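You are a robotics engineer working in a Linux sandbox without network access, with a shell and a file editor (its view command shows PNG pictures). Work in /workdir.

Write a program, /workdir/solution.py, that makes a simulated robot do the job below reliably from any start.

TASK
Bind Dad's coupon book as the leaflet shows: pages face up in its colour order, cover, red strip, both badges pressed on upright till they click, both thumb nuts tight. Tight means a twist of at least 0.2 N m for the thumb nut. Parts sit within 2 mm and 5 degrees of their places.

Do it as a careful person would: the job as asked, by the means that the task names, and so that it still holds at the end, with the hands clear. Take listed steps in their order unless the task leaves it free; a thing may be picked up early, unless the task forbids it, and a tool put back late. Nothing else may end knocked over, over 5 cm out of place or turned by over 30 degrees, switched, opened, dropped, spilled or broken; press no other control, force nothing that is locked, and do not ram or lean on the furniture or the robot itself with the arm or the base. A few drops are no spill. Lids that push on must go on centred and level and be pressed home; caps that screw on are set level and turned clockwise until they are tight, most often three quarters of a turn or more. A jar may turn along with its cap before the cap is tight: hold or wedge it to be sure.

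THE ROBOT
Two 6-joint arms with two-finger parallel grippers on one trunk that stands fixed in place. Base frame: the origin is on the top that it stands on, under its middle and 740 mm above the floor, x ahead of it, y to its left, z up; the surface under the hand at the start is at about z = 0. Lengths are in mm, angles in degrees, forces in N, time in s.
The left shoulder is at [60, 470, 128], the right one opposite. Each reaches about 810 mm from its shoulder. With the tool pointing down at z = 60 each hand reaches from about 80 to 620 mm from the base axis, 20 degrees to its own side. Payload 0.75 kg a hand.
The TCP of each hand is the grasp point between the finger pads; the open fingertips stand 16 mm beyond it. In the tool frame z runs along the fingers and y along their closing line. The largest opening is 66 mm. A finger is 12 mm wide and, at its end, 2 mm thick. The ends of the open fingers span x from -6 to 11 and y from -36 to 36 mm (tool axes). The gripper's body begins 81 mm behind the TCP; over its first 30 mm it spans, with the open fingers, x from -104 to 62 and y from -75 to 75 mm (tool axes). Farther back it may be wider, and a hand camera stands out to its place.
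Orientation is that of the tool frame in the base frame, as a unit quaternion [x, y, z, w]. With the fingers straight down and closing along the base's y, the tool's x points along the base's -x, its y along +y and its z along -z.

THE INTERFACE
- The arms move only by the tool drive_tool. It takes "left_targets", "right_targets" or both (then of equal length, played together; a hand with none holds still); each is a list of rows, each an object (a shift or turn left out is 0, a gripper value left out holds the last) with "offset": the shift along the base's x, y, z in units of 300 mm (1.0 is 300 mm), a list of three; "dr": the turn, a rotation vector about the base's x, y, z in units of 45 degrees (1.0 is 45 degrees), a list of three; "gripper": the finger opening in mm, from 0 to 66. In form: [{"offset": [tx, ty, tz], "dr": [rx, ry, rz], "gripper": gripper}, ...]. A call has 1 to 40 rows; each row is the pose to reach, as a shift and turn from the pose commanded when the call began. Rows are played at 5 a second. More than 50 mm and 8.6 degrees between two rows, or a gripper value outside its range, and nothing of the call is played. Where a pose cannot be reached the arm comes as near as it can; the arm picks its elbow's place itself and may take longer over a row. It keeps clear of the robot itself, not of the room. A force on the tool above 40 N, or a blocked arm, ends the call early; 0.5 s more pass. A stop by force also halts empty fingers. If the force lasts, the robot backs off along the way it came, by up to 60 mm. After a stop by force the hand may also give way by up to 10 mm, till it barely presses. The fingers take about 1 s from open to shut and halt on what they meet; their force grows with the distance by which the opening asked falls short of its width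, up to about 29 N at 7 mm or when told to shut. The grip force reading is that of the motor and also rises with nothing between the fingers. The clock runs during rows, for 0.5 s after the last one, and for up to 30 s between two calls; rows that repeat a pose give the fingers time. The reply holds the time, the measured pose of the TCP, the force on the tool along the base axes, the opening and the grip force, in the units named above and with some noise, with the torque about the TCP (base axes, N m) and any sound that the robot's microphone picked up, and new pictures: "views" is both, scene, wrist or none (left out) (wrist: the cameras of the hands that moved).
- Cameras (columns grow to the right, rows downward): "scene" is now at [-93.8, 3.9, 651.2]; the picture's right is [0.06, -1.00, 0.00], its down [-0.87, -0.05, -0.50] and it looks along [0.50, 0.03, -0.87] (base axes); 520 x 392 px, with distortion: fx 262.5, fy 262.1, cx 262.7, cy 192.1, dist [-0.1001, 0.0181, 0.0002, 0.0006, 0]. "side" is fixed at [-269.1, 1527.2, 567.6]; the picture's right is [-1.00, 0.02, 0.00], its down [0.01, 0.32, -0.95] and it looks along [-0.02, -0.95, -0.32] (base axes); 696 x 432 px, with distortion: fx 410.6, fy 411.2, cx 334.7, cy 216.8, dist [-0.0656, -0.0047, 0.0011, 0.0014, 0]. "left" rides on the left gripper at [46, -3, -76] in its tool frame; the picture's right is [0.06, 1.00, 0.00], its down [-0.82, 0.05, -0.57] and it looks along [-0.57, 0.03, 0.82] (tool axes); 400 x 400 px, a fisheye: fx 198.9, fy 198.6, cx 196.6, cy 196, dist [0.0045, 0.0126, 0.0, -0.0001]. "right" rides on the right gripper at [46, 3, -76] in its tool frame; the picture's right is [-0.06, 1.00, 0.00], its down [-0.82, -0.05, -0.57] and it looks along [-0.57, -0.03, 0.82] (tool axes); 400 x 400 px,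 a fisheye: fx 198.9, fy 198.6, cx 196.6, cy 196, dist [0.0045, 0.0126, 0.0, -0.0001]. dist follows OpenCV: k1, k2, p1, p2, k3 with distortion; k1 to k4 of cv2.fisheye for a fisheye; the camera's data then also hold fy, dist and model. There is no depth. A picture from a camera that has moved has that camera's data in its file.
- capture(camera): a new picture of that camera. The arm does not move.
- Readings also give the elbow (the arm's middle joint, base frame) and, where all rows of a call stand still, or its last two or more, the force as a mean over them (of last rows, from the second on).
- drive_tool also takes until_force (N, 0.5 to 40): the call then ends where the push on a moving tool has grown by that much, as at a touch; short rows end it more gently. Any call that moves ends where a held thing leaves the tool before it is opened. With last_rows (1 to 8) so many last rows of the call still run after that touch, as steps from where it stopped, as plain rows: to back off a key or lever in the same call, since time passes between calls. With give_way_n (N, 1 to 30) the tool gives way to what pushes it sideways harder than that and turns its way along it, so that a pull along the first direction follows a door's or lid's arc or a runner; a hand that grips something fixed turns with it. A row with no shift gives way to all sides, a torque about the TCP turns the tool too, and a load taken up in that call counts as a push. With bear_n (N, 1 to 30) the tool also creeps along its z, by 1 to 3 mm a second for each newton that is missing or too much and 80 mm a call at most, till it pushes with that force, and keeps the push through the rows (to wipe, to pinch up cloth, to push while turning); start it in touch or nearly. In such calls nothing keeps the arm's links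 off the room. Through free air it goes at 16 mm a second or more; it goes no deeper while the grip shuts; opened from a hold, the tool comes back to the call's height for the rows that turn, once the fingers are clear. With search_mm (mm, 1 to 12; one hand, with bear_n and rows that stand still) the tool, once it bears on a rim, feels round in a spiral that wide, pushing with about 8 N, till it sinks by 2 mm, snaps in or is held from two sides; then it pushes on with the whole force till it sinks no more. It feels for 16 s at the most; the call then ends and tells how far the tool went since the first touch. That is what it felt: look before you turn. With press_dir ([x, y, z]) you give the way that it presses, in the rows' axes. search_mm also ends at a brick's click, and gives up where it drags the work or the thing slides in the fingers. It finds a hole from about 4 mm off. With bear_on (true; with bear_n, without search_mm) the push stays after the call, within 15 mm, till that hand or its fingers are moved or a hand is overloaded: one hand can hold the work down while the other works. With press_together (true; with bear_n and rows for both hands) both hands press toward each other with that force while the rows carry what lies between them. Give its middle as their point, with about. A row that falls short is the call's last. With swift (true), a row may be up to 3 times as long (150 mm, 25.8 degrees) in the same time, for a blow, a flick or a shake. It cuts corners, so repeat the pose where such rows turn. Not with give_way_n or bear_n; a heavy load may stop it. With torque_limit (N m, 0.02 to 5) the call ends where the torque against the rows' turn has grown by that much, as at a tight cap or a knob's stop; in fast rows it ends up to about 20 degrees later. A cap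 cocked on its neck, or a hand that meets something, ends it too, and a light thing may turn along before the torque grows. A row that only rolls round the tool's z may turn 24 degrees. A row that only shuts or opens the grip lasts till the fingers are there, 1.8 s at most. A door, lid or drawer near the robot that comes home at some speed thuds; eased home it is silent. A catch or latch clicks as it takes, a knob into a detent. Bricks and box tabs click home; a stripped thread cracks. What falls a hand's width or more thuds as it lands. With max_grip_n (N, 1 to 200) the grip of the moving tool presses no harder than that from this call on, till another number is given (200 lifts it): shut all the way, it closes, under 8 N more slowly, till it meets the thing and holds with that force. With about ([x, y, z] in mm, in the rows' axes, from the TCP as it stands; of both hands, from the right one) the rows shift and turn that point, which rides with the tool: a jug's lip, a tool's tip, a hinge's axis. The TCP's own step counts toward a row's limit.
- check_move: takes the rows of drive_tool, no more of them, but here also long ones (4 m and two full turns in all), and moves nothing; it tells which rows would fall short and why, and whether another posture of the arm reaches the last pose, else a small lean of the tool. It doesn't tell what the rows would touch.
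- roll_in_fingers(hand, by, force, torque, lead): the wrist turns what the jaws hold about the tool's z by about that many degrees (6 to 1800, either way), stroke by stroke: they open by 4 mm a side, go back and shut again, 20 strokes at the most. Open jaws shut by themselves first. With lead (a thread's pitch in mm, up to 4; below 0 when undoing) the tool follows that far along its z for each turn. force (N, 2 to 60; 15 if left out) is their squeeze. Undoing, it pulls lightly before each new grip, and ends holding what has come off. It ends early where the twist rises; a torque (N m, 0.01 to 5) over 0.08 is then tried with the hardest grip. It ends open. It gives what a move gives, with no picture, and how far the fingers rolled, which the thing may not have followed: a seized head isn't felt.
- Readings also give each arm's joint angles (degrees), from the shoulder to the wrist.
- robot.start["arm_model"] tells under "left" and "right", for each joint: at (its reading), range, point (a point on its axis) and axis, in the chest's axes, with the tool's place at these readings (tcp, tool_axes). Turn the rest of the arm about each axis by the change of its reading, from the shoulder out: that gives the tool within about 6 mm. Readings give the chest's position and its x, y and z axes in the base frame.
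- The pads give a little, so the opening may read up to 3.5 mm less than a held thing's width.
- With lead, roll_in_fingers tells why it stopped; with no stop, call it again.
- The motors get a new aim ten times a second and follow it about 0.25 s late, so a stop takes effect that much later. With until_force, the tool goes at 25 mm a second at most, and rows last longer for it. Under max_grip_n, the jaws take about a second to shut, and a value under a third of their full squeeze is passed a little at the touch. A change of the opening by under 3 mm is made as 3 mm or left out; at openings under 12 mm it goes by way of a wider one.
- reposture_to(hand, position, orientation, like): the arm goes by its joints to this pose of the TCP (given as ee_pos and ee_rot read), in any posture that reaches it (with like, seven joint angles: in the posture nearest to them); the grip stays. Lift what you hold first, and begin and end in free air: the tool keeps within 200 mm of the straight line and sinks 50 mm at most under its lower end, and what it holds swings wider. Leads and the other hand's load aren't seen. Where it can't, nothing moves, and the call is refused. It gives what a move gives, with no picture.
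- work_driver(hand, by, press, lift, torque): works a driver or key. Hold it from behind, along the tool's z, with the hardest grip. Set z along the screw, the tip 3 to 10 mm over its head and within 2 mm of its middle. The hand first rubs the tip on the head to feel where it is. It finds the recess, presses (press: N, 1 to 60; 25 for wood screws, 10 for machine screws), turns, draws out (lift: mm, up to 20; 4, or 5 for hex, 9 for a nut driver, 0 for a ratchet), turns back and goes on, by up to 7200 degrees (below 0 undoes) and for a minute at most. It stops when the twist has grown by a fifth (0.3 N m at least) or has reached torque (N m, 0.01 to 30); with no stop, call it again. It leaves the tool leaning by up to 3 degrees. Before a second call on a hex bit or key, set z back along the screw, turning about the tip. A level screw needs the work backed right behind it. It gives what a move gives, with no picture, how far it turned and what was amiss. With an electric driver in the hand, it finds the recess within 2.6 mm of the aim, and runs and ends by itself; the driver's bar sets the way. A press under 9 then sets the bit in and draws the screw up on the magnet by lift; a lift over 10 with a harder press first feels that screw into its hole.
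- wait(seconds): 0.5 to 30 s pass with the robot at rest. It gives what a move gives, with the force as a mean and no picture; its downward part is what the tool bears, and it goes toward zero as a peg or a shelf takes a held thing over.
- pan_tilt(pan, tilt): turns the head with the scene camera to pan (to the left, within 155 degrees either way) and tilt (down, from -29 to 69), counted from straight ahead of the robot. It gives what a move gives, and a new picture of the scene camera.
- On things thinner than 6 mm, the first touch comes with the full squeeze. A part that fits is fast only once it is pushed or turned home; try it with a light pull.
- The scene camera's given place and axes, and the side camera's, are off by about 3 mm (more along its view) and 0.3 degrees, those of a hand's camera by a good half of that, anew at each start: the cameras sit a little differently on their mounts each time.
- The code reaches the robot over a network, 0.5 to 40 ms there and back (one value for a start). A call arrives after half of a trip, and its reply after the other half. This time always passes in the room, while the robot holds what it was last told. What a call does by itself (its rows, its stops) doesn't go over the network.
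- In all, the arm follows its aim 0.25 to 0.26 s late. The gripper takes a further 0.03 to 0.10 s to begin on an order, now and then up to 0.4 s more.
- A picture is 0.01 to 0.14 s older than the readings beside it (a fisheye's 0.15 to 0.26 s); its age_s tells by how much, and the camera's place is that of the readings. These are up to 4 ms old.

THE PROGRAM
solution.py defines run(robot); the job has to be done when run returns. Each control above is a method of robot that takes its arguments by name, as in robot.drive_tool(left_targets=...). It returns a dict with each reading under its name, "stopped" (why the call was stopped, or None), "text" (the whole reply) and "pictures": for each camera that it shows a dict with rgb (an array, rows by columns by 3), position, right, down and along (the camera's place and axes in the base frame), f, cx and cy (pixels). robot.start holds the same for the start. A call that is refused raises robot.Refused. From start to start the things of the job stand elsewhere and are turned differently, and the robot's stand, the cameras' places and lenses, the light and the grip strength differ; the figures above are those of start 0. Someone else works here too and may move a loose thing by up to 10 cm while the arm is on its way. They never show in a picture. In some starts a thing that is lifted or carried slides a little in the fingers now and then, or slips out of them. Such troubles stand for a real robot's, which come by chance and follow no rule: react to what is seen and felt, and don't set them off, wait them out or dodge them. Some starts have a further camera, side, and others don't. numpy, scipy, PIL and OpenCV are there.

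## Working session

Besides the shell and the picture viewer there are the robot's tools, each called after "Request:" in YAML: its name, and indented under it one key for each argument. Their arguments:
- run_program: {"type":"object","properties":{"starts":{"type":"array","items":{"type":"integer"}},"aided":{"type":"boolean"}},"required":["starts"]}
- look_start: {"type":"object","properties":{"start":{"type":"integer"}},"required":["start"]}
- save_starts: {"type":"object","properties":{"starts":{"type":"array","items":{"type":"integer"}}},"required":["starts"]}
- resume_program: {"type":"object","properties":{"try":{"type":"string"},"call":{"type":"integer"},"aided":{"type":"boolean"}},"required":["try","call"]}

Start 0 reads:
clock: 0.0
left_ee_pos: [304.3, 179.4, 255.9]
left_ee_rot: [0.002, 1.0, 0.007, -0.005]
left_ft_force: [-0.2, 0.0, -0.4]
left_torque: [-0.04, 0.01, -0.01]
left_opening: 66.0
left_grasp_force: 0.1
left_joint angles: [49.9, 4.9, 0.0, 78.6, 0.0, 97.5, 49.7]
left_elbow: [115.0, 405.0, 421.9]
right_ee_pos: [286.1, -40.2, 244.2]
right_ee_rot: [-0.002, 1.0, -0.008, -0.004]
right_ft_force: [-0.1, -0.2, 0.2]
right_torque: [-0.04, 0.04, 0.0]
right_opening: 66.0
right_grasp_force: 0.1
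right_joint angles: [62.2, 30.1, 0.0, 43.2, 0.1, 107.8, 62.0]
right_elbow: [153.9, -291.2, 357.9]
chest position: [-0.1, 0.1, 127.9]
chest axes: [[1.0, 0.0, 0.0], [0.0, 1.0, 0.0], [0.0, 0.0, 1.0]]
head pan, tilt: [3.4, 60.3]
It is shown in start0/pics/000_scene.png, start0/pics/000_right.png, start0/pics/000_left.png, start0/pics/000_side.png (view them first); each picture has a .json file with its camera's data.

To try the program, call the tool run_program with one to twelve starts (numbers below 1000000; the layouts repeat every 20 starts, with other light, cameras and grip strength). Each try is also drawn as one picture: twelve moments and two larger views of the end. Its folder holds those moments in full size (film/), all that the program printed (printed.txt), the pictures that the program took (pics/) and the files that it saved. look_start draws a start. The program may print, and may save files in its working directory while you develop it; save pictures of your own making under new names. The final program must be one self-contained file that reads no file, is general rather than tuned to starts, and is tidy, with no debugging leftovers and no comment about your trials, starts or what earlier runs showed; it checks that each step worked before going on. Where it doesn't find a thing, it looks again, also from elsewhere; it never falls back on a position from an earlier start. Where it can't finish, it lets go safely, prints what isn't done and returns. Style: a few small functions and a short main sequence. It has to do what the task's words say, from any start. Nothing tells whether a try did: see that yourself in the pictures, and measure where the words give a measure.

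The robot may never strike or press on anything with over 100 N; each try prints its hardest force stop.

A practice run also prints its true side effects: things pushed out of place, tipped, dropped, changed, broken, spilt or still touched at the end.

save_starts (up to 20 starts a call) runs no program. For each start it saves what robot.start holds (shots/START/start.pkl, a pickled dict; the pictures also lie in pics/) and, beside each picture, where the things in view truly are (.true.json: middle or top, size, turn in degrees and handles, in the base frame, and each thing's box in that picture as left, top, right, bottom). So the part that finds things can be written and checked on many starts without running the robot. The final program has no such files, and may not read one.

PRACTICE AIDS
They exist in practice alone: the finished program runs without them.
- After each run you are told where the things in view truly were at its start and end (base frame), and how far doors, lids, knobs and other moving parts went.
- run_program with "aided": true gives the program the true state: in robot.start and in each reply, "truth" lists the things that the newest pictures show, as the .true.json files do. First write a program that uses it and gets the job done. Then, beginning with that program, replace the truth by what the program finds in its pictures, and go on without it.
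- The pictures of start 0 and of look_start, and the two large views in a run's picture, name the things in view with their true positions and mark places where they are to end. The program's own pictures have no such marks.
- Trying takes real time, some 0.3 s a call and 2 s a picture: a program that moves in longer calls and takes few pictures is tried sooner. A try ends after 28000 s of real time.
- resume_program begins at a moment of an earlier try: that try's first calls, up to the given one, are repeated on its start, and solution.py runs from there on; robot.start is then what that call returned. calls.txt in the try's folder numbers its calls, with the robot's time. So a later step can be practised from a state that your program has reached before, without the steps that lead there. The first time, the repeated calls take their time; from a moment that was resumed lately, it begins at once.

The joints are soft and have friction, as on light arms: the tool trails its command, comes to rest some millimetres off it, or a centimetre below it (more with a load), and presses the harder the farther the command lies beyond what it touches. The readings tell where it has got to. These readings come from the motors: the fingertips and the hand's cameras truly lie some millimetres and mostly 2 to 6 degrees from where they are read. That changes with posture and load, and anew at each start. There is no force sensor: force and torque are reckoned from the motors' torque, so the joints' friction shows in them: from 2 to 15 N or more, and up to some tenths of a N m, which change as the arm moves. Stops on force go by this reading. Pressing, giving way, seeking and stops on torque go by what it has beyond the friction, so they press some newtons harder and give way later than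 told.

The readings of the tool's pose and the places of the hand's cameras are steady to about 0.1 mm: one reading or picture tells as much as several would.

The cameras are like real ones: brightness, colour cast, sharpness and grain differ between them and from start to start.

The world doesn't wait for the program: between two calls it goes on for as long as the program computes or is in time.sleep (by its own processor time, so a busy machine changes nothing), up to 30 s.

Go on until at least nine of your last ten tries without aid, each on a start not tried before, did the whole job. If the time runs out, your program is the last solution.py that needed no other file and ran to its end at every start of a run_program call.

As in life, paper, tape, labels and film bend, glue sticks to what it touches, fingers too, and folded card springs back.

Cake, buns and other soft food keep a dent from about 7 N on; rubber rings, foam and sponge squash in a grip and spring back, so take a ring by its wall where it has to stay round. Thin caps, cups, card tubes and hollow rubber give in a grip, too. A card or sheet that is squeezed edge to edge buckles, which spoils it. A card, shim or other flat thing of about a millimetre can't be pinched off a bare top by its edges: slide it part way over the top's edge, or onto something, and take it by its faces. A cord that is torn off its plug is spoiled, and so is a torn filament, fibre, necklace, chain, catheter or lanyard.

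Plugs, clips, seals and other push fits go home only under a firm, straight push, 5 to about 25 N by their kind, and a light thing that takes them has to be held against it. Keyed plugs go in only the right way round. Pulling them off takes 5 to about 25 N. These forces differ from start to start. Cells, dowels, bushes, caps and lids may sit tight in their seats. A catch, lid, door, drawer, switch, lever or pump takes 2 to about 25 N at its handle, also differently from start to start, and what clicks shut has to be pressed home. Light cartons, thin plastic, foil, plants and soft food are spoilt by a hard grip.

```bash
cd /workdir; ls -laR . | head -50; cat start0/pics/*.json; nproc; python3 --version
```

```text
.:
total 16
drwxr-xr-x  4 agent agent 4096 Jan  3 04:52 .
drwxr-xr-x 22 root  root  4096 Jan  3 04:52 ..
drwxr-xr-x  2 agent agent 4096 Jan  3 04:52 pics
drwxr-xr-x  3 agent agent 4096 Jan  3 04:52 start0

./pics:
total 8
drwxr-xr-x 2 agent agent 4096 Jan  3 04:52 .
drwxr-xr-x 4 agent agent 4096 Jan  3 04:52 ..

./start0:
total 12
drwxr-xr-x 3 agent agent 4096 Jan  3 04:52 .
drwxr-xr-x 4 agent agent 4096 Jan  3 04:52 ..
drwxr-xr-x 2 agent agent 4096 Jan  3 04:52 pics

./start0/pics:
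total 1228
drwxr-xr-x 2 agent agent   4096 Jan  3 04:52 .
drwxr-xr-x 3 agent agent   4096 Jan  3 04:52 ..
-rw-r--r-- 1 agent agent    266 Jan  1  1970 000_left.json
-rw-r--r-- 1 agent agent 260103 Jan  1  1970 000_left.png
-rw-r--r-- 1 agent agent    269 Jan  1  1970 000_right.json
-rw-r--r-- 1 agent agent 269082 Jan  1  1970 000_right.png
-rw-r--r-- 1 agent agent    269 Jan  1  1970 000_scene.json
-rw-r--r-- 1 agent agent 266474 Jan  1  1970 000_scene.png
-rw-r--r-- 1 agent agent    276 Jan  1  1970 000_side.json
-rw-r--r-- 1 agent agent 429910 Jan  1  1970 000_side.png
{"position": [258.0, 177.5, 331.6], "right": [-0.0558, 0.9984, 0.015], "down": [0.8233, 0.0375, 0.5663], "along": [0.5648, 0.044, -0.8241], "f": 198.9, "cx": 196.6, "cy": 196.0, "fy": 198.6, "dist": [0.0045, 0.0126, 0.0, -0.0001], "model": "fisheye", "age_s": 0.178}{"position": [239.6, -35.9, 320.4], "right": [0.0548, 0.9984, -0.0157], "down": [0.8225, -0.0362, 0.5676], "along": [0.5661, -0.044, -0.8231], "f": 198.9, "cx": 196.6, "cy": 196.0, "fy": 198.6, "dist": [0.0045, 0.0126, 0.0, -0.0001], "model": "fisheye", "age_s": 0.206}{"position": [-93.8, 3.9, 651.2], "right": [0.059, -0.9983, 0.0], "down": [-0.8668, -0.0512, -0.4961], "along": [0.4952, 0.0293, -0.8683], "f": 262.5, "cx": 262.7, "cy": 192.1, "fy": 262.1, "dist": [-0.1001, 0.0181, 0.0002, 0.0006, 0], "model": "radial", "age_s": 0.03}{"position": [-269.1, 1527.2, 567.6], "right": [-0.9998, 0.0223, 0.0], "down": [0.0071, 0.3198, -0.9475], "along": [-0.0211, -0.9472, -0.3199], "f": 410.6, "cx": 334.7, "cy": 216.8, "fy": 411.2, "dist": [-0.0656, -0.0047, 0.0011, 0.0014, 0], "model": "radial", "age_s": 0.079}2
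Python 3.13.15
```

View /workdir/start0/pics/000_scene.png

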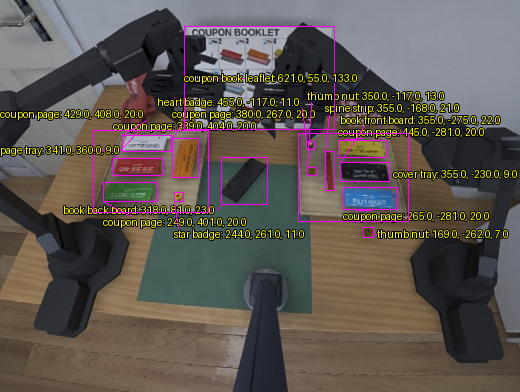

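View /workdir/start0/pics/000_right.png

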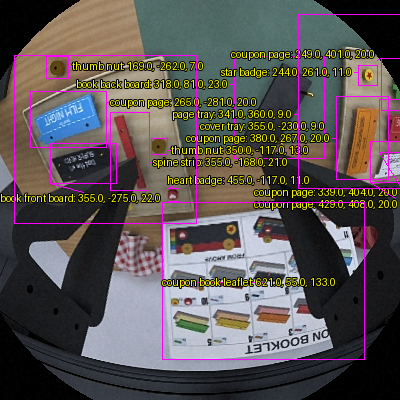

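View /workdir/start0/pics/000_left.png

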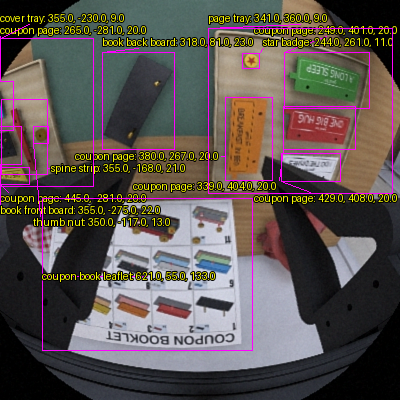

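View /workdir/start0/pics/000_side.png

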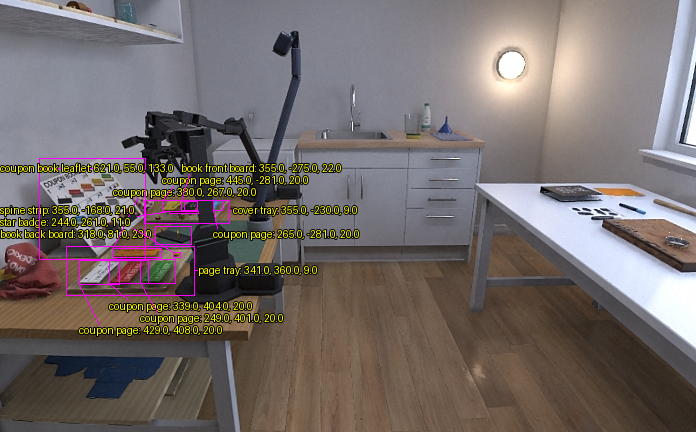

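Request:
save_starts:
  starts: [0,1,2,3,4,5,6,7,8,9,10,11,12,13,14,15,16,17,18,19]

```text
shots/0: start.pkl, pics/000_scene.true.json, pics/000_right.true.json, pics/000_left.true.json, pics/000_side.true.json
shots/1: start.pkl, pics/000_scene.true.json, pics/000_right.true.json, pics/000_left.true.json, pics/000_side.true.json
shots/2: start.pkl, pics/000_scene.true.json, pics/000_right.true.json, pics/000_left.true.json, pics/000_side.true.json
shots/3: start.pkl, pics/000_scene.true.json, pics/000_right.true.json, pics/000_left.true.json, pics/000_side.true.json
shots/4: start.pkl, pics/000_scene.true.json, pics/000_right.true.json, pics/000_left.true.json, pics/000_side.true.json
shots/5: start.pkl, pics/000_scene.true.json, pics/000_right.true.json, pics/000_left.true.json, pics/000_side.true.json
shots/6: start.pkl, pics/000_scene.true.json, pics/000_right.true.json, pics/000_left.true.json, pics/000_side.true.json
shots/7: start.pkl, pics/000_scene.true.json, pics/000_right.true.json, pics/000_left.true.json, pics/000_side.true.json
shots/8: start.pkl, pics/000_scene.true.json, pics/000_right.true.json, pics/000_left.true.json, pics/000_side.true.json
shots/9: start.pkl, pics/000_scene.true.json, pics/000_right.true.json, pics/000_left.true.json, pics/000_side.true.json
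shots/10: start.pkl, pics/000_scene.true.json, pics/000_right.true.json, pics/000_left.true.json, pics/000_side.true.json
shots/11: start.pkl, pics/000_scene.true.json, pics/000_right.true.json, pics/000_left.true.json, pics/000_side.true.json
shots/12: start.pkl, pics/000_scene.true.json, pics/000_right.true.json, pics/000_left.true.json, pics/000_side.true.json
shots/13: start.pkl, pics/000_scene.true.json, pics/000_right.true.json, pics/000_left.true.json, pics/000_side.true.json
shots/14: start.pkl, pics/000_scene.true.json, pics/000_right.true.json, pics/000_left.true.json, pics/000_side.true.json
shots/15: start.pkl, pics/000_scene.true.json, pics/000_right.true.json, pics/000_left.true.json, pics/000_side.true.json
shots/16: start.pkl, pics/000_scene.true.json, pics/000_right.true.json, pics/000_left.true.json, pics/000_side.true.json
shots/17: start.pkl, pics/000_scene.true.json, pics/000_right.true.json, pics/000_left.true.json, pics/000_side.true.json
shots/18: start.pkl, pics/000_scene.true.json, pics/000_right.true.json, pics/000_left.true.json, pics/000_side.true.json
shots/19: start.pkl, pics/000_scene.true.json, pics/000_right.true.json, pics/000_left.true.json, pics/000_side.true.json
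```

```bash
cd /workdir; ls shots/0 shots/0/pics; cat shots/0/pics/000_scene.true.json; python3 -c "
import pickle
d=pickle.load(open('shots/0/start.pkl','rb'))
for k,v in d.items():
    if k=='pictures':
        for c,p in v.items(): print(c,{a:(b.shape if a=='rgb' else b) for a,b in p.items()})
    else: print(k,':',v)
"; pip list 2>/dev/null
```

```text
shots/0:
pics
start.pkl

shots/0/pics:
000_left.json
000_left.png
000_left.true.json
000_right.json
000_right.png
000_right.true.json
000_scene.json
000_scene.png
000_scene.true.json
000_side.json
000_side.png
000_side.true.json
{"time_s": 0.0, "things": [{"name": "book back board", "centre": [318.0, 81.0, 23.0], "size": [152.0, 58.0, 47.0], "yaw": -31.0, "tilt": 0, "foot_top_z": [0.0, 47.0], "box": [221, 157, 267, 204]}, {"name": "coupon page", "centre": [339.0, 404.0, 20.0], "size": [152.0, 58.0, 3.0], "yaw": -88.0, "tilt": 0, "foot_top_z": [18.0, 21.0], "box": [113, 158, 162, 175]}, {"name": "coupon page", "centre": [380.0, 267.0, 20.0], "size": [152.0, 58.0, 3.0], "yaw": 2.0, "tilt": 0, "foot_top_z": [18.0, 21.0], "box": [172, 138, 198, 177]}, {"name": "coupon page", "centre": [445.0, -281.0, 20.0], "size": [152.0, 58.0, 3.0], "yaw": -90.0, "tilt": 0, "foot_top_z": [18.0, 21.0], "box": [338, 140, 386, 157]}, {"name": "coupon page", "centre": [249.0, 401.0, 20.0], "size": [152.0, 58.0, 3.0], "yaw": -88.0, "tilt": 0, "foot_top_z": [18.0, 21.0], "box": [103, 182, 157, 201]}, {"name": "coupon page", "centre": [265.0, -281.0, 20.0], "size": [152.0, 58.0, 3.0], "yaw": -90.0, "tilt": 0, "foot_top_z": [18.0, 21.0], "box": [343, 187, 397, 209]}, {"name": "coupon page", "centre": [429.0, 408.0, 20.0], "size": [152.0, 58.0, 3.0], "yaw": -88.0, "tilt": 0, "foot_top_z": [18.0, 21.0], "box": [122, 135, 171, 151]}, {"name": "book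 front board", "centre": [355.0, -275.0, 22.0], "size": [140.0, 58.0, 8.0], "yaw": -90.0, "tilt": 0, "foot_top_z": [18.0, 26.0], "box": [340, 162, 389, 181]}, {"name": "spine strip", "centre": [355.0, -168.0, 21.0], "size": [140.0, 16.0, 5.0], "yaw": 0.0, "tilt": 0, "foot_top_z": [18.0, 23.0], "box": [325, 151, 334, 190]}, {"name": "star badge", "centre": [244.0, 261.0, 11.0], "size": [22.0, 22.0, 9.0], "yaw": -88.0, "tilt": 0, "foot_top_z": [6.0, 15.0], "box": [174, 192, 183, 201]}, {"name": "thumb nut", "centre": [169.0, -262.0, 7.0], "size": [26.0, 26.0, 14.0], "yaw": 20.0, "tilt": 0, "foot_top_z": [0.0, 14.0], "box": [363, 227, 373, 237]}, {"name": "heart badge", "centre": [455.0, -117.0, 11.0], "size": [22.0, 22.0, 9.0], "yaw": -90.0, "tilt": 0, "foot_top_z": [6.0, 15.0], "box": [306, 141, 314, 149]}, {"name": "thumb nut", "centre": [350.0, -117.0, 13.0], "size": [26.0, 26.0, 14.0], "yaw": -90.0, "tilt": 0, "foot_top_z": [6.0, 20.0], "box": [307, 167, 316, 175]}, {"name": "cover tray", "centre": [355.0, -230.0, 9.0], "size": [300.0, 290.0, 18.0], "yaw": -90.0, "tilt": 0, "foot_top_z": [0.0, 18.0], "box": [298, 133, 408, 221]}, {"name": "page tray", "centre": [341.0, 360.0, 9.0], "size": [300.0, 290.0, 18.0], "yaw": -88.0, "tilt": 0, "foot_top_z": [0.0, 18.0], "box": [93, 130, 208, 212]}, {"name": "coupon book leaflet", "centre": [621.0, 55.0, 133.0], "size": [420.0, 193.0, 265.0], "yaw": -88.0, "tilt": 0, "foot_top_z": [0.0, 265.0], "box": [184, 26, 334, 129]}]}stopped : None
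text : clock: 0.0
left_ee_pos: [304.3, 179.4, 255.9]
left_ee_rot: [0.002, 1.0, 0.007, -0.005]
left_ft_force: [-0.2, 0.0, -0.4]
left_torque: [-0.04, 0.01, -0.01]
left_opening: 66.0
left_grasp_force: 0.1
left_joint angles: [49.9, 4.9, 0.0, 78.6, 0.0, 97.5, 49.7]
left_elbow: [115.0, 405.0, 421.9]
right_ee_pos: [286.1, -40.2, 244.2]
right_ee_rot: [-0.002, 1.0, -0.008, -0.004]
right_ft_force: [-0.1, -0.2, 0.2]
right_torque: [-0.04, 0.04, 0.0]
right_opening: 66.0
right_grasp_force: 0.1
right_joint angles: [62.2, 30.1, 0.0, 43.2, 0.1, 107.8, 62.0]
right_elbow: [153.9, -291.2, 357.9]
chest position: [-0.1, 0.1, 127.9]
chest axes: [[1.0, 0.0, 0.0], [0.0, 1.0, 0.0], [0.0, 0.0, 1.0]]
head pan, tilt: [3.4, 60.3]
clock : 0.0
left_ee_pos : [304.3, 179.4, 255.9]
left_ee_rot : [0.002, 1.0, 0.007, -0.005]
left_ft_force : [-0.2, 0.0, -0.4]
left_torque : [-0.04, 0.01, -0.01]
left_opening : 66.0
left_grasp_force : 0.1
left_joint angles : [49.9, 4.9, 0.0, 78.6, 0.0, 97.5, 49.7]
left_elbow : [115.0, 405.0, 421.9]
right_ee_pos : [286.1, -40.2, 244.2]
right_ee_rot : [-0.002, 1.0, -0.008, -0.004]
right_ft_force : [-0.1, -0.2, 0.2]
right_torque : [-0.04, 0.04, 0.0]
right_opening : 66.0
right_grasp_force : 0.1
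right_joint angles : [62.2, 30.1, 0.0, 43.2, 0.1, 107.8, 62.0]
right_elbow : [153.9, -291.2, 357.9]
chest position : [-0.1, 0.1, 127.9]
chest axes : [[1.0, 0.0, 0.0], [0.0, 1.0, 0.0], [0.0, 0.0, 1.0]]
head pan, tilt : [3.4, 60.3]
scene {'position': array([-93.8,   3.9, 651.2]), 'right': array([ 0.059 , -0.9983,  0.    ]), 'down': array([-0.8668, -0.0512, -0.4961]), 'along': array([ 0.4952,  0.0293, -0.8683]), 'f': 262.5, 'cx': 262.7, 'cy': 192.1, 'fy': 262.1, 'dist': array([-0.1001,  0.0181,  0.0002,  0.0006,  0.    ]), 'model': 'radial', 'age_s': 0.03, 'rgb': (392, 520, 3)}
right {'position': array([239.6, -35.9, 320.4]), 'right': array([ 0.0548,  0.9984, -0.0157]), 'down': array([ 0.8225, -0.0362,  0.5676]), 'along': array([ 0.5661, -0.044 , -0.8231]), 'f': 198.9, 'cx': 196.6, 'cy': 196.0, 'fy': 198.6, 'dist': array([ 0.0045,  0.0126,  0.    , -0.0001]), 'model': 'fisheye', 'age_s': 0.206, 'rgb': (400, 400, 3)}
left {'position': array([258. , 177.5, 331.6]), 'right': array([-0.0558,  0.9984,  0.015 ]), 'down': array([0.8233, 0.0375, 0.5663]), 'along': array([ 0.5648,  0.044 , -0.8241]), 'f': 198.9, 'cx': 196.6, 'cy': 196.0, 'fy': 198.6, 'dist': array([ 0.0045,  0.0126,  0.    , -0.0001]), 'model': 'fisheye', 'age_s': 0.178, 'rgb': (400, 400, 3)}
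side {'position': array([-269.1, 1527.2,  567.6]), 'right': array([-0.9998,  0.0223,  0.    ]), 'down': array([ 0.0071,  0.3198, -0.9475]), 'along': array([-0.0211, -0.9472, -0.3199]), 'f': 410.6, 'cx': 334.7, 'cy': 216.8, 'fy': 411.2, 'dist': array([-0.0656, -0.0047,  0.0011,  0.0014,  0.    ]), 'model': 'radial', 'age_s': 0.079, 'rgb': (432, 696, 3)}
arm_model : {'left': {'at': [49.95, 4.92, 0.0, 78.58, -0.01, 97.51, 49.66], 'range': [[-175.0, 175.0], [-104.0, 70.0], [0.0, 0.0], [2.0, 178.0], [-175.0, 175.0], [-105.0, 126.0], [-175.0, 175.0]], 'point': [[60.0, 470.0, -48.0], [60.0, 470.0, 0.0], [60.0, 470.0, 0.0], [114.7, 404.9, 293.8], [242.6, 252.8, 316.5], [306.5, 176.7, 327.8], [305.4, 178.2, 223.1]], 'axis': [[0.0, 0.0, -1.0], [0.7655, 0.6435, 0.0], [0.0, 0.0, 0.0], [0.7655, 0.6435, 0.0], [-0.6393, 0.7605, -0.1132], [0.7654, 0.6435, 0.0001], [0.0112, -0.0135, 0.9998]], 'slides': [False, False, False, False, False, False, False], 'tcp': [304.4, 179.4, 128.1], 'tool_axes': [[-0.9999, 0.0041, 0.0105], [0.0043, 0.9999, 0.0134], [-0.0104, 0.0135, -0.9999]]}, 'right': {'at': [62.24, 30.11, 0.0, 43.15, 0.06, 107.83, 61.97], 'range': [[-175.0, 175.0], [-104.0, 70.0], [0.0, 0.0], [2.0, 178.0], [-175.0, 175.0], [-105.0, 126.0], [-175.0, 175.0]], 'point': [[60.0, -470.0, -48.0], [60.0, -470.0, 0.0], [60.0, -470.0, 0.0], [154.1, -291.2, 229.7], [243.3, -121.8, 287.3], [287.9, -37.0, 316.1], [286.9, -38.7, 211.4]], 'axis': [[0.0, 0.0, 1.0], [-0.8849, 0.4657, 0.0], [0.0, 0.0, 0.0], [-0.8849, 0.4657, 0.0], [0.446, 0.8474, 0.2881], [-0.8851, 0.4655, 0.0011], [-0.0098, -0.0162, -0.9998]], 'slides': [False, False, False, False, False, False, False], 'tcp': [286.0, -40.3, 116.4], 'tool_axes': [[-1.0, -0.0042, 0.009], [-0.0043, 0.9999, -0.0162], [-0.009, -0.0162, -0.9998]]}}
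```

```bash
cd /workdir; mkdir -p dev v; cat > dev/sheet.py <<'E'
import pickle, numpy as np, cv2, json
for g in range(0,20,4):
    ims=[]
    for s in range(g,g+4):
        d=pickle.load(open(f'shots/{s}/start.pkl','rb'))
        im=d['pictures']['scene']['rgb'][0:300,40:480]
        im=cv2.resize(im,None,fx=2,fy=2,interpolation=cv2.INTER_CUBIC)
        cv2.putText(im,str(s),(10,30),0,1,(255,255,0),2)
        ims.append(im)
    cv2.imwrite(f'v/sheet{g}.png',np.vstack([np.hstack(ims[:2]),np.hstack(ims[2:])])[:,:,::-1])
for s in range(20):
    d=pickle.load(open(f'shots/{s}/start.pkl','rb'))
    print(s,list(d['pictures']),d['left_ee_pos'],d['right_ee_pos'],d['head pan, tilt'],d['pictures']['scene']['position'],d['pictures']['scene']['f'],d['pictures']['left']['f'],d['chest position'])
    t=json.load(open(f'shots/{s}/pics/000_scene.true.json'))['things']
    print('   ','; '.join(f"{x['name'].replace('coupon ','').replace('book ','')} {x['centre'][0]:.0f},{x['centre'][1]:.0f},{x['centre'][2]:.0f} y{x['yaw']:.0f}"+(f" t{x['tilt']}" if x['tilt'] else '') for x in t))
E
python3 dev/sheet.py; python3 -c "import cv2,scipy,numpy,PIL;print(cv2.__version__,scipy.__version__,numpy.__version__)"; python3 -c "import matplotlib"; python3 -c "import mujoco"; free -g
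```

```text
0 ['scene', 'right', 'left', 'side'] [304.3, 179.4, 255.9] [286.1, -40.2, 244.2] [3.4, 60.3] [-93.8   3.9 651.2] 262.5 198.9 [-0.1, 0.1, 127.9]
    back board 318,81,23 y-31; page 339,404,20 y-88; page 380,267,20 y2; page 445,-281,20 y-90; page 249,401,20 y-88; page 265,-281,20 y-90; page 429,408,20 y-88; front board 355,-275,22 y-90; spine strip 355,-168,21 y0; star badge 244,261,11 y-88; thumb nut 169,-262,7 y20; heart badge 455,-117,11 y-90; thumb nut 350,-117,13 y-90; cover tray 355,-230,9 y-90; page tray 341,360,9 y-88; leaflet 621,55,133 y-88
1 ['scene', 'right', 'left', 'side'] [375.1, 181.1, 209.6] [371.1, -190.0, 210.5] [-7.1, 68.0] [-103.5   -7.   642.9] 247.0 198.9 [0.1, -0.0, 128.0]
    back board 250,-65,23 y-1; page 336,332,20 y-91; page 369,193,20 y-1; page 433,-323,20 y-89; page 246,333,20 y-91; page 253,-327,20 y-89; page 425,331,20 y-91; front board 342,-319,22 y-89; spine strip 340,-212,21 y1; star badge 233,195,11 y-91; thumb nut 216,-192,13 y-51; heart badge 439,-159,11 y-89; thumb nut 334,-161,13 y-89; cover tray 341,-274,9 y-89; page tray 335,288,9 y-91; leaflet 622,20,133 y-89
2 ['scene', 'right', 'left', 'side'] [377.3, 176.9, 210.1] [323.1, -138.4, 209.5] [0.3, 58.2] [-9.120e+01  3.000e-01  6.537e+02] 286.4 198.9 [0.3, 0.0, 127.9]
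    back board 274,-1,23 y42; page 355,364,20 y-90; page 391,225,20 y0; page 437,-329,20 y-89; page 265,364,20 y-90; page 257,-331,20 y-89; page 445,364,20 y-90; front board 347,-324,22 y-89; spine strip 346,-217,21 y1; star badge 255,225,11 y-90; thumb nut 166,-279,7 y-105; heart badge 445,-165,11 y-89; thumb nut 340,-166,13 y-89; page tray 355,320,9 y-90; cover tray 347,-279,9 y-89; leaflet 622,1,133 y-91
3 ['scene', 'right', 'left', 'side'] [309.2, 170.1, 251.2] [281.2, -64.9, 247.6] [0.4, 53.4] [-8.630e+01  4.000e-01  6.596e+02] 250.1 198.9 [-0.1, -0.1, 127.9]
    back board 239,31,23 y-15; page 342,377,20 y-93; page 372,236,20 y-3; page 437,-319,20 y-89; page 253,381,20 y-93; page 257,-323,20 y-89; page 432,372,20 y-93; front board 347,-315,22 y-89; spine strip 345,-208,21 y1; star badge 236,243,11 y-93; thumb nut 188,-311,7 y-114; heart badge 444,-155,11 y-89; thumb nut 339,-157,13 y-89; page tray 340,333,9 y-93; cover tray 346,-270,9 y-89; leaflet 620,4,133 y-87
4 ['scene', 'right', 'left', 'side'] [293.2, 197.5, 276.7] [347.3, -61.0, 208.9] [4.8, 52.9] [-86.    6.2 660.3] 270.7 198.9 [-0.0, 0.0, 127.8]
    back board 269,91,23 y26; page 355,367,20 y-90; page 392,228,20 y0; page 440,-317,20 y-91; page 265,366,20 y-90; page 260,-313,20 y-91; page 445,368,20 y-90; front board 350,-309,22 y-91; spine strip 352,-202,21 y-1; star badge 256,227,11 y-90; thumb nut 240,-173,13 y-5; heart badge 453,-153,11 y-91; thumb nut 348,-151,13 y-91; cover tray 351,-264,9 y-91; leaflet 615,20,133 y-90; page tray 355,323,9 y-90
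5 ['scene', 'right', 'left', 'side'] [351.1, 23.3, 208.4] [367.3, -270.0, 257.3] [-1.6, 63.5] [-97.6  -1.8 647.5] 251.1 198.9 [-0.1, -0.2, 128.0]
    back board 269,-111,23 y163; page 350,271,20 y-87; page 392,134,20 y3; page 448,-431,20 y-90; page 260,267,20 y-87; page 268,-432,20 y-90; page 440,275,20 y-87; front board 358,-426,22 y-90; spine strip 357,-319,21 y0; star badge 256,128,11 y-87; thumb nut 242,-272,13 y-115; heart badge 457,-267,11 y-90; thumb nut 352,-268,13 y-90; cover tray 357,-381,9 y-90; page tray 352,227,9 y-87; leaflet 620,-69,133 y-89
6 ['scene', 'right', 'left', 'side'] [295.1, 194.6, 277.6] [330.8, -121.0, 209.5] [5.2, 50.6] [-83.8   6.9 663.3] 270.1 198.9 [0.0, 0.1, 128.1]
    back board 280,50,23 y152; page 340,348,20 y-88; page 380,211,20 y2; page 445,-331,20 y-90; page 250,346,20 y-88; page 265,-331,20 y-90; page 430,351,20 y-88; front board 355,-325,22 y-90; spine strip 355,-218,21 y0; star badge 244,206,11 y-88; thumb nut 232,-166,13 y-41; heart badge 455,-167,11 y-90; thumb nut 350,-167,13 y-90; cover tray 355,-280,9 y-90; page tray 341,304,9 y-88; leaflet 623,54,133 y-89
7 ['scene', 'right', 'left', 'side'] [350.0, 40.5, 209.3] [402.8, -285.4, 210.3] [-3.0, 51.8] [-84.8  -3.9 661.7] 270.3 198.9 [-0.0, -0.0, 128.0]
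    back board 305,-111,23 y139; page 341,257,20 y-100; page 352,114,20 y-10; page 440,-435,20 y-91; page 253,273,20 y-100; page 260,-432,20 y-91; page 430,241,20 y-100; front board 350,-428,22 y-91; spine strip 351,-321,21 y-1; star badge 218,138,11 y-100; thumb nut 292,-281,13 y-173; heart badge 452,-271,11 y-91; thumb nut 347,-269,13 y-91; cover tray 351,-383,9 y-91; page tray 333,214,9 y-100; leaflet 619,-105,133 y-89
8 ['scene', 'right', 'left', 'side'] [358.0, 213.5, 210.4] [331.4, -120.0, 209.7] [4.1, 48.4] [-81.8   5.5 666.3] 303.1 198.9 [-0.0, -0.0, 127.9]
    back board 377,4,23 y-47; page 334,357,20 y-97; page 354,215,20 y-7; page 445,-331,20 y-90; page 245,368,20 y-97; page 265,-331,20 y-90; page 424,347,20 y-97; front board 355,-325,22 y-90; spine strip 355,-218,21 y0; star badge 219,231,11 y-97; thumb nut 296,-165,13 y30; heart badge 455,-167,11 y-90; thumb nut 350,-167,13 y-90; page tray 329,313,9 y-97; cover tray 355,-280,9 y-90; leaflet 615,20,133 y-90
9 ['scene', 'right', 'left', 'side'] [296.6, 192.5, 266.9] [271.7, -96.4, 209.2] [4.5, 60.8] [-94.5   5.2 650.7] 260.7 198.9 [-0.2, -0.2, 128.1]
    back board 321,70,23 y-154; page 355,364,20 y-90; page 391,225,20 y0; page 445,-331,20 y-90; page 265,364,20 y-90; page 265,-331,20 y-90; page 445,364,20 y-90; front board 355,-325,22 y-90; spine strip 355,-218,21 y0; star badge 255,225,11 y-90; thumb nut 179,-251,7 y107; heart badge 455,-167,11 y-90; thumb nut 350,-167,13 y-90; cover tray 355,-280,9 y-90; page tray 355,320,9 y-90; leaflet 615,20,133 y-90
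10 ['scene', 'right', 'left', 'side'] [373.6, 242.3, 210.8] [348.3, -57.1, 208.3] [10.8, 62.9] [-97.9  11.8 648.2] 232.6 198.9 [-0.1, 0.0, 128.0]
    back board 363,99,23 y11; page 340,409,20 y-100; page 352,265,20 y-10; page 445,-281,20 y-90; page 252,424,20 y-100; page 265,-281,20 y-90; page 429,393,20 y-100; front board 355,-275,22 y-90; spine strip 355,-168,21 y0; star badge 218,289,11 y-100; thumb nut 169,-253,7 y175; heart badge 455,-117,11 y-90; thumb nut 350,-117,13 y-90; page tray 333,365,9 y-100; cover tray 355,-230,9 y-90; leaflet 615,70,133 y-90
11 ['scene', 'right', 'left', 'side'] [312.7, 162.9, 236.4] [323.5, -141.7, 266.8] [5.7, 48.1] [-81.6   7.8 666.8] 249.2 198.9 [0.1, 0.0, 127.9]
    back board 297,-17,23 y-172; page 340,357,20 y-87; page 384,220,20 y3; page 445,-331,20 y-90; page 250,352,20 y-87; page 265,-331,20 y-90; page 430,362,20 y-87; front board 355,-325,22 y-90; spine strip 355,-218,21 y0; star badge 248,213,11 y-87; thumb nut 292,-167,13 y168; heart badge 455,-167,11 y-90; thumb nut 350,-167,13 y-90; page tray 343,313,9 y-87; cover tray 355,-280,9 y-90; leaflet 621,4,133 y-89
12 ['scene', 'right', 'left', 'side'] [317.2, 154.4, 233.2] [334.4, -110.9, 209.3] [3.1, 58.9] [-92.1   3.6 652.9] 305.0 198.9 [0.0, 0.1, 128.0]
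    back board 282,6,23 y163; page 340,351,20 y-91; page 375,212,20 y-1; page 445,-331,20 y-90; page 250,352,20 y-91; page 265,-331,20 y-90; page 430,351,20 y-91; front board 355,-325,22 y-90; spine strip 355,-218,21 y0; star badge 239,213,11 y-91; thumb nut 294,-164,13 y28; heart badge 455,-167,11 y-90; thumb nut 350,-167,13 y-90; cover tray 355,-280,9 y-90; page tray 339,307,9 y-91; leaflet 618,28,133 y-90
13 ['scene', 'right', 'left', 'side'] [323.1, 141.7, 242.2] [380.8, -168.8, 210.4] [-0.5, 60.1] [-9.350e+01 -6.000e-01  6.514e+02] 296.5 198.9 [-0.1, -0.1, 128.0]
    back board 322,-12,23 y-81; page 341,343,20 y-92; page 372,203,20 y-2; page 437,-327,20 y-91; page 251,346,20 y-92; page 257,-325,20 y-91; page 431,340,20 y-92; front board 347,-320,22 y-91; spine strip 348,-213,21 y-1; star badge 236,207,11 y-92; thumb nut 259,-161,13 y-91; heart badge 449,-163,11 y-91; thumb nut 344,-162,13 y-91; cover tray 347,-275,9 y-91; page tray 339,299,9 y-92; leaflet 618,34,133 y-90
14 ['scene', 'right', 'left', 'side'] [370.8, 190.1, 210.2] [274.3, -90.0, 209.5] [0.3, 49.0] [-8.210e+01  4.000e-01  6.655e+02] 250.0 198.9 [-0.1, -0.1, 128.0]
    back board 372,36,23 y-176; page 338,330,20 y-98; page 355,188,20 y-8; page 429,-316,20 y-90; page 249,342,20 y-98; page 249,-315,20 y-90; page 427,319,20 y-98; front board 339,-310,22 y-90; spine strip 340,-203,21 y0; star badge 220,206,11 y-98; thumb nut 244,-170,13 y93; heart badge 440,-153,11 y-90; thumb nut 335,-152,13 y-90; page tray 332,287,9 y-98; cover tray 339,-265,9 y-90; leaflet 615,20,133 y-90
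15 ['scene', 'right', 'left', 'side'] [337.1, 100.9, 209.9] [342.4, -238.6, 264.3] [-12.2, 60.7] [-95.7 -13.9 650.7] 269.2 198.9 [-0.0, 0.1, 128.0]
    back board 289,-46,23 y-78; page 345,269,20 y-88; page 385,131,20 y2; page 445,-431,20 y-90; page 255,267,20 y-88; page 265,-431,20 y-90; page 435,272,20 y-88; front board 355,-425,22 y-90; spine strip 355,-318,21 y0; star badge 249,128,11 y-88; thumb nut 165,-350,7 y-157; heart badge 455,-267,11 y-90; thumb nut 350,-267,13 y-90; page tray 347,225,9 y-88; cover tray 355,-380,9 y-90; leaflet 615,-80,133 y-90
16 ['scene', 'right', 'left', 'side'] [324.3, 137.4, 210.0] [329.5, -125.1, 210.2] [4.6, 52.2] [-85.3   6.  661.2] 265.5 198.9 [0.0, -0.0, 127.9]
    back board 316,37,23 y163; page 351,366,20 y-89; page 389,227,20 y1; page 445,-331,20 y-90; page 261,364,20 y-89; page 265,-331,20 y-90; page 441,367,20 y-89; front board 355,-325,22 y-90; spine strip 355,-218,21 y0; star badge 253,225,11 y-89; thumb nut 195,-163,7 y-49; heart badge 455,-167,11 y-90; thumb nut 350,-167,13 y-90; cover tray 355,-280,9 y-90; page tray 352,322,9 y-89; leaflet 615,20,133 y-90
17 ['scene', 'right', 'left', 'side'] [408.3, 277.2, 210.2] [271.1, -98.3, 261.9] [0.1, 53.0] [-8.590e+01  1.000e-01  6.601e+02] 295.7 198.9 [0.1, 0.2, 128.0]
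4.12.0 1.16.1 2.3.5
               total        used        free      shared  buff/cache   available
Mem:               3           0           3           0           0           3
Swap:              0           0           0Traceback (most recent call last):
  File "/workdir/dev/sheet.py", line 15, in <module>
    print('   ','; '.join(f"{x['name'].replace('coupon ','').replace('book ','')} {x['centre'][0]:.0f},{x['centre'][1]:.0f},{x['centre'][2]:.0f} y{x['yaw']:.0f}"+(f" t{x['tilt']}" if x['tilt'] else '') for x in t))
                ~~~~~~~~~^^^^^^^^^^^^^^^^^^^^^^^^^^^^^^^^^^^^^^^^^^^^^^^^^^^^^^^^^^^^^^^^^^^^^^^^^^^^^^^^^^^^^^^^^^^^^^^^^^^^^^^^^^^^^^^^^^^^^^^^^^^^^^^^^^^^^^^^^^^^^^^^^^^^^^^^^^^^^^^^^^^^^^^^^^^^^^^^^^^^^^^^^^^^
  File "/workdir/dev/sheet.py", line 15, in <genexpr>
    print('   ','; '.join(f"{x['name'].replace('coupon ','').replace('book ','')} {x['centre'][0]:.0f},{x['centre'][1]:.0f},{x['centre'][2]:.0f} y{x['yaw']:.0f}"+(f" t{x['tilt']}" if x['tilt'] else '') for x in t))
                                                                                                                                                   ~^^^^^^^
KeyError: 'yaw'
Traceback (most recent call last):
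  File "<string>", line 1, in <module>
    import matplotlib
ModuleNotFoundError: No module named 'matplotlib'
```

View /workdir/v/sheet0.png

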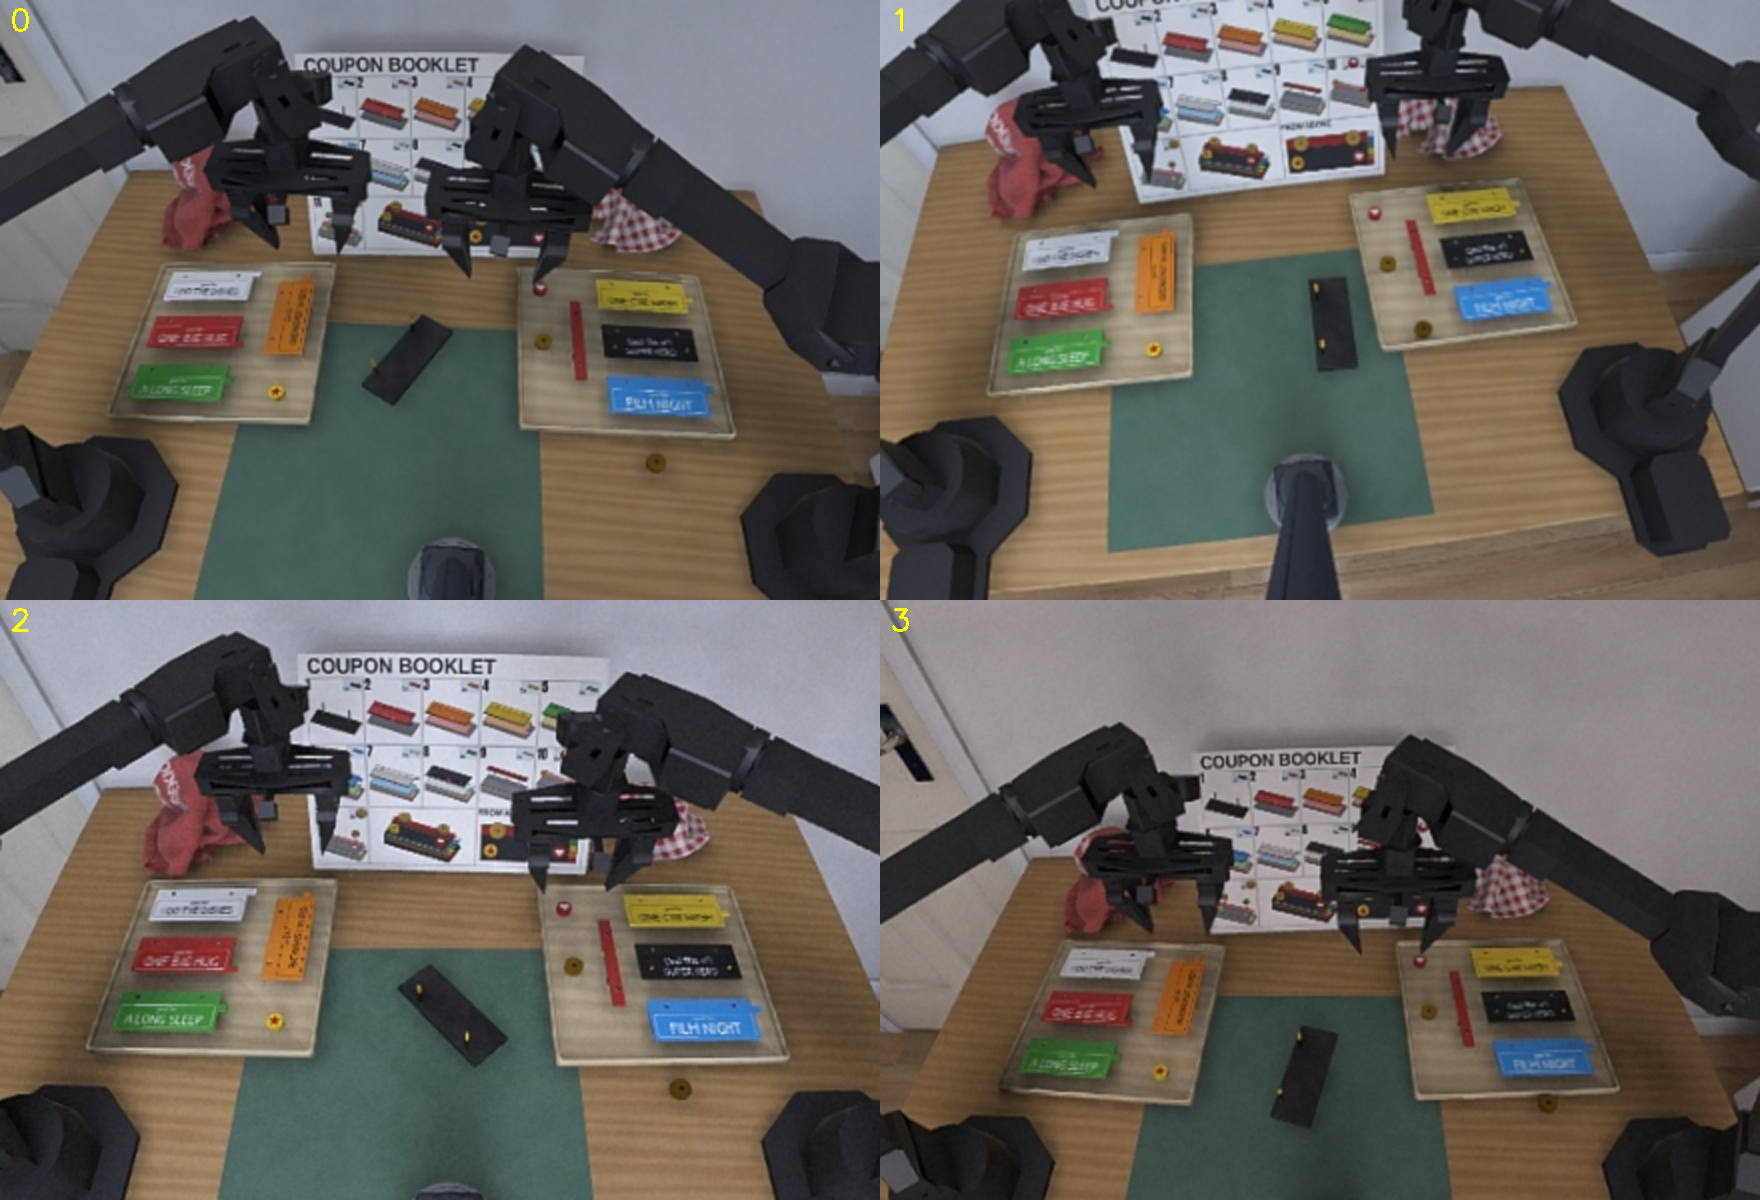

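```bash
cd /workdir; cat > dev/sheet.py <<'E'
import pickle, numpy as np, cv2, json
ims=[]
for s in range(4,20):
    d=pickle.load(open(f'shots/{s}/start.pkl','rb'))
    im=d['pictures']['scene']['rgb'][0:340,20:500].copy()
    cv2.putText(im,str(s),(10,30),0,1,(255,255,0),2)
    ims.append(im)
cv2.imwrite(f'v/sheet.png',np.vstack([np.hstack(ims[i:i+4]) for i in range(0,16,4)])[:,:,::-1])
for s in range(17,20):
    d=pickle.load(open(f'shots/{s}/start.pkl','rb'))
    t=json.load(open(f'shots/{s}/pics/000_scene.true.json'))['things']
    print('   ','; '.join(f"{x['name'].replace('coupon ','').replace('book ','')} {x['centre'][0]:.0f},{x['centre'][1]:.0f},{x['centre'][2]:.0f} y{x.get('yaw')}" for x in t))
    print([x for x in t if 'yaw' not in x])
E
python3 dev/sheet.py
```

```text
    back board 380,48,23 y25.0; page 338,365,20 y-96.0; page 359,223,20 y-6.0; page 418,-330,20 y-93.0; page 249,375,20 y-96.0; page 239,-322,20 y-93.0; page 428,355,20 y-96.0; front board 329,-320,22 y-93.0; spine strip 334,-213,21 y-3.0; star badge 223,238,11 y-96.0; thumb nut 226,-175,13 y-64.0; heart badge 436,-167,11 y-93.0; thumb nut 331,-162,13 y-93.0; page tray 333,321,9 y-96.0; red t-shirt 629,410,35 yNone; cover tray 331,-275,9 y-93.0
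[{'name': 'red t-shirt', 'centre': [629.0, 410.0, 35.0], 'corners': [[521.0, 478.0, 4.0], [601.0, 310.0, 6.0], [731.0, 346.0, 8.0], [667.0, 495.0, 10.0]], 'top_z': 127.0, 'own_corners': [[548.0, 415.0, 2.0], [624.0, 433.0, 1.0], [645.0, 312.0, 1.0], [568.0, 483.0, 3.0]], 'lies_open': 0.17, 'neck': [721.0, 357.0, 2.0], 'box': [105, 102, 173, 164]}]
    back board 389,1,23 y-127.0; page 351,370,20 y-93.0; page 379,229,20 y-3.0; page 445,-331,20 y-90.0; page 261,375,20 y-93.0; page 265,-331,20 y-90.0; page 441,365,20 y-93.0; front board 355,-325,22 y-90.0; spine strip 355,-218,21 y0.0; star badge 243,236,11 y-93.0; thumb nut 183,-186,7 y38.0; heart badge 455,-167,11 y-90.0; thumb nut 350,-167,13 y-90.0; cover tray 355,-280,9 y-90.0; page tray 348,326,9 y-93.0; leaflet 619,77,133 y-88.0
[]
    back board 336,13,23 y132.0; page 354,349,20 y-91.0; page 387,210,20 y-1.0; page 445,-331,20 y-90.0; page 264,351,20 y-91.0; page 265,-331,20 y-90.0; page 444,347,20 y-91.0; front board 355,-325,22 y-90.0; spine strip 355,-218,21 y0.0; star badge 251,213,11 y-91.0; thumb nut 265,-167,13 y-90.0; heart badge 455,-167,11 y-90.0; thumb nut 350,-167,13 y-90.0; page tray 353,306,9 y-91.0; cover tray 355,-280,9 y-90.0; leaflet 622,17,133 y-90.0
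[]
```

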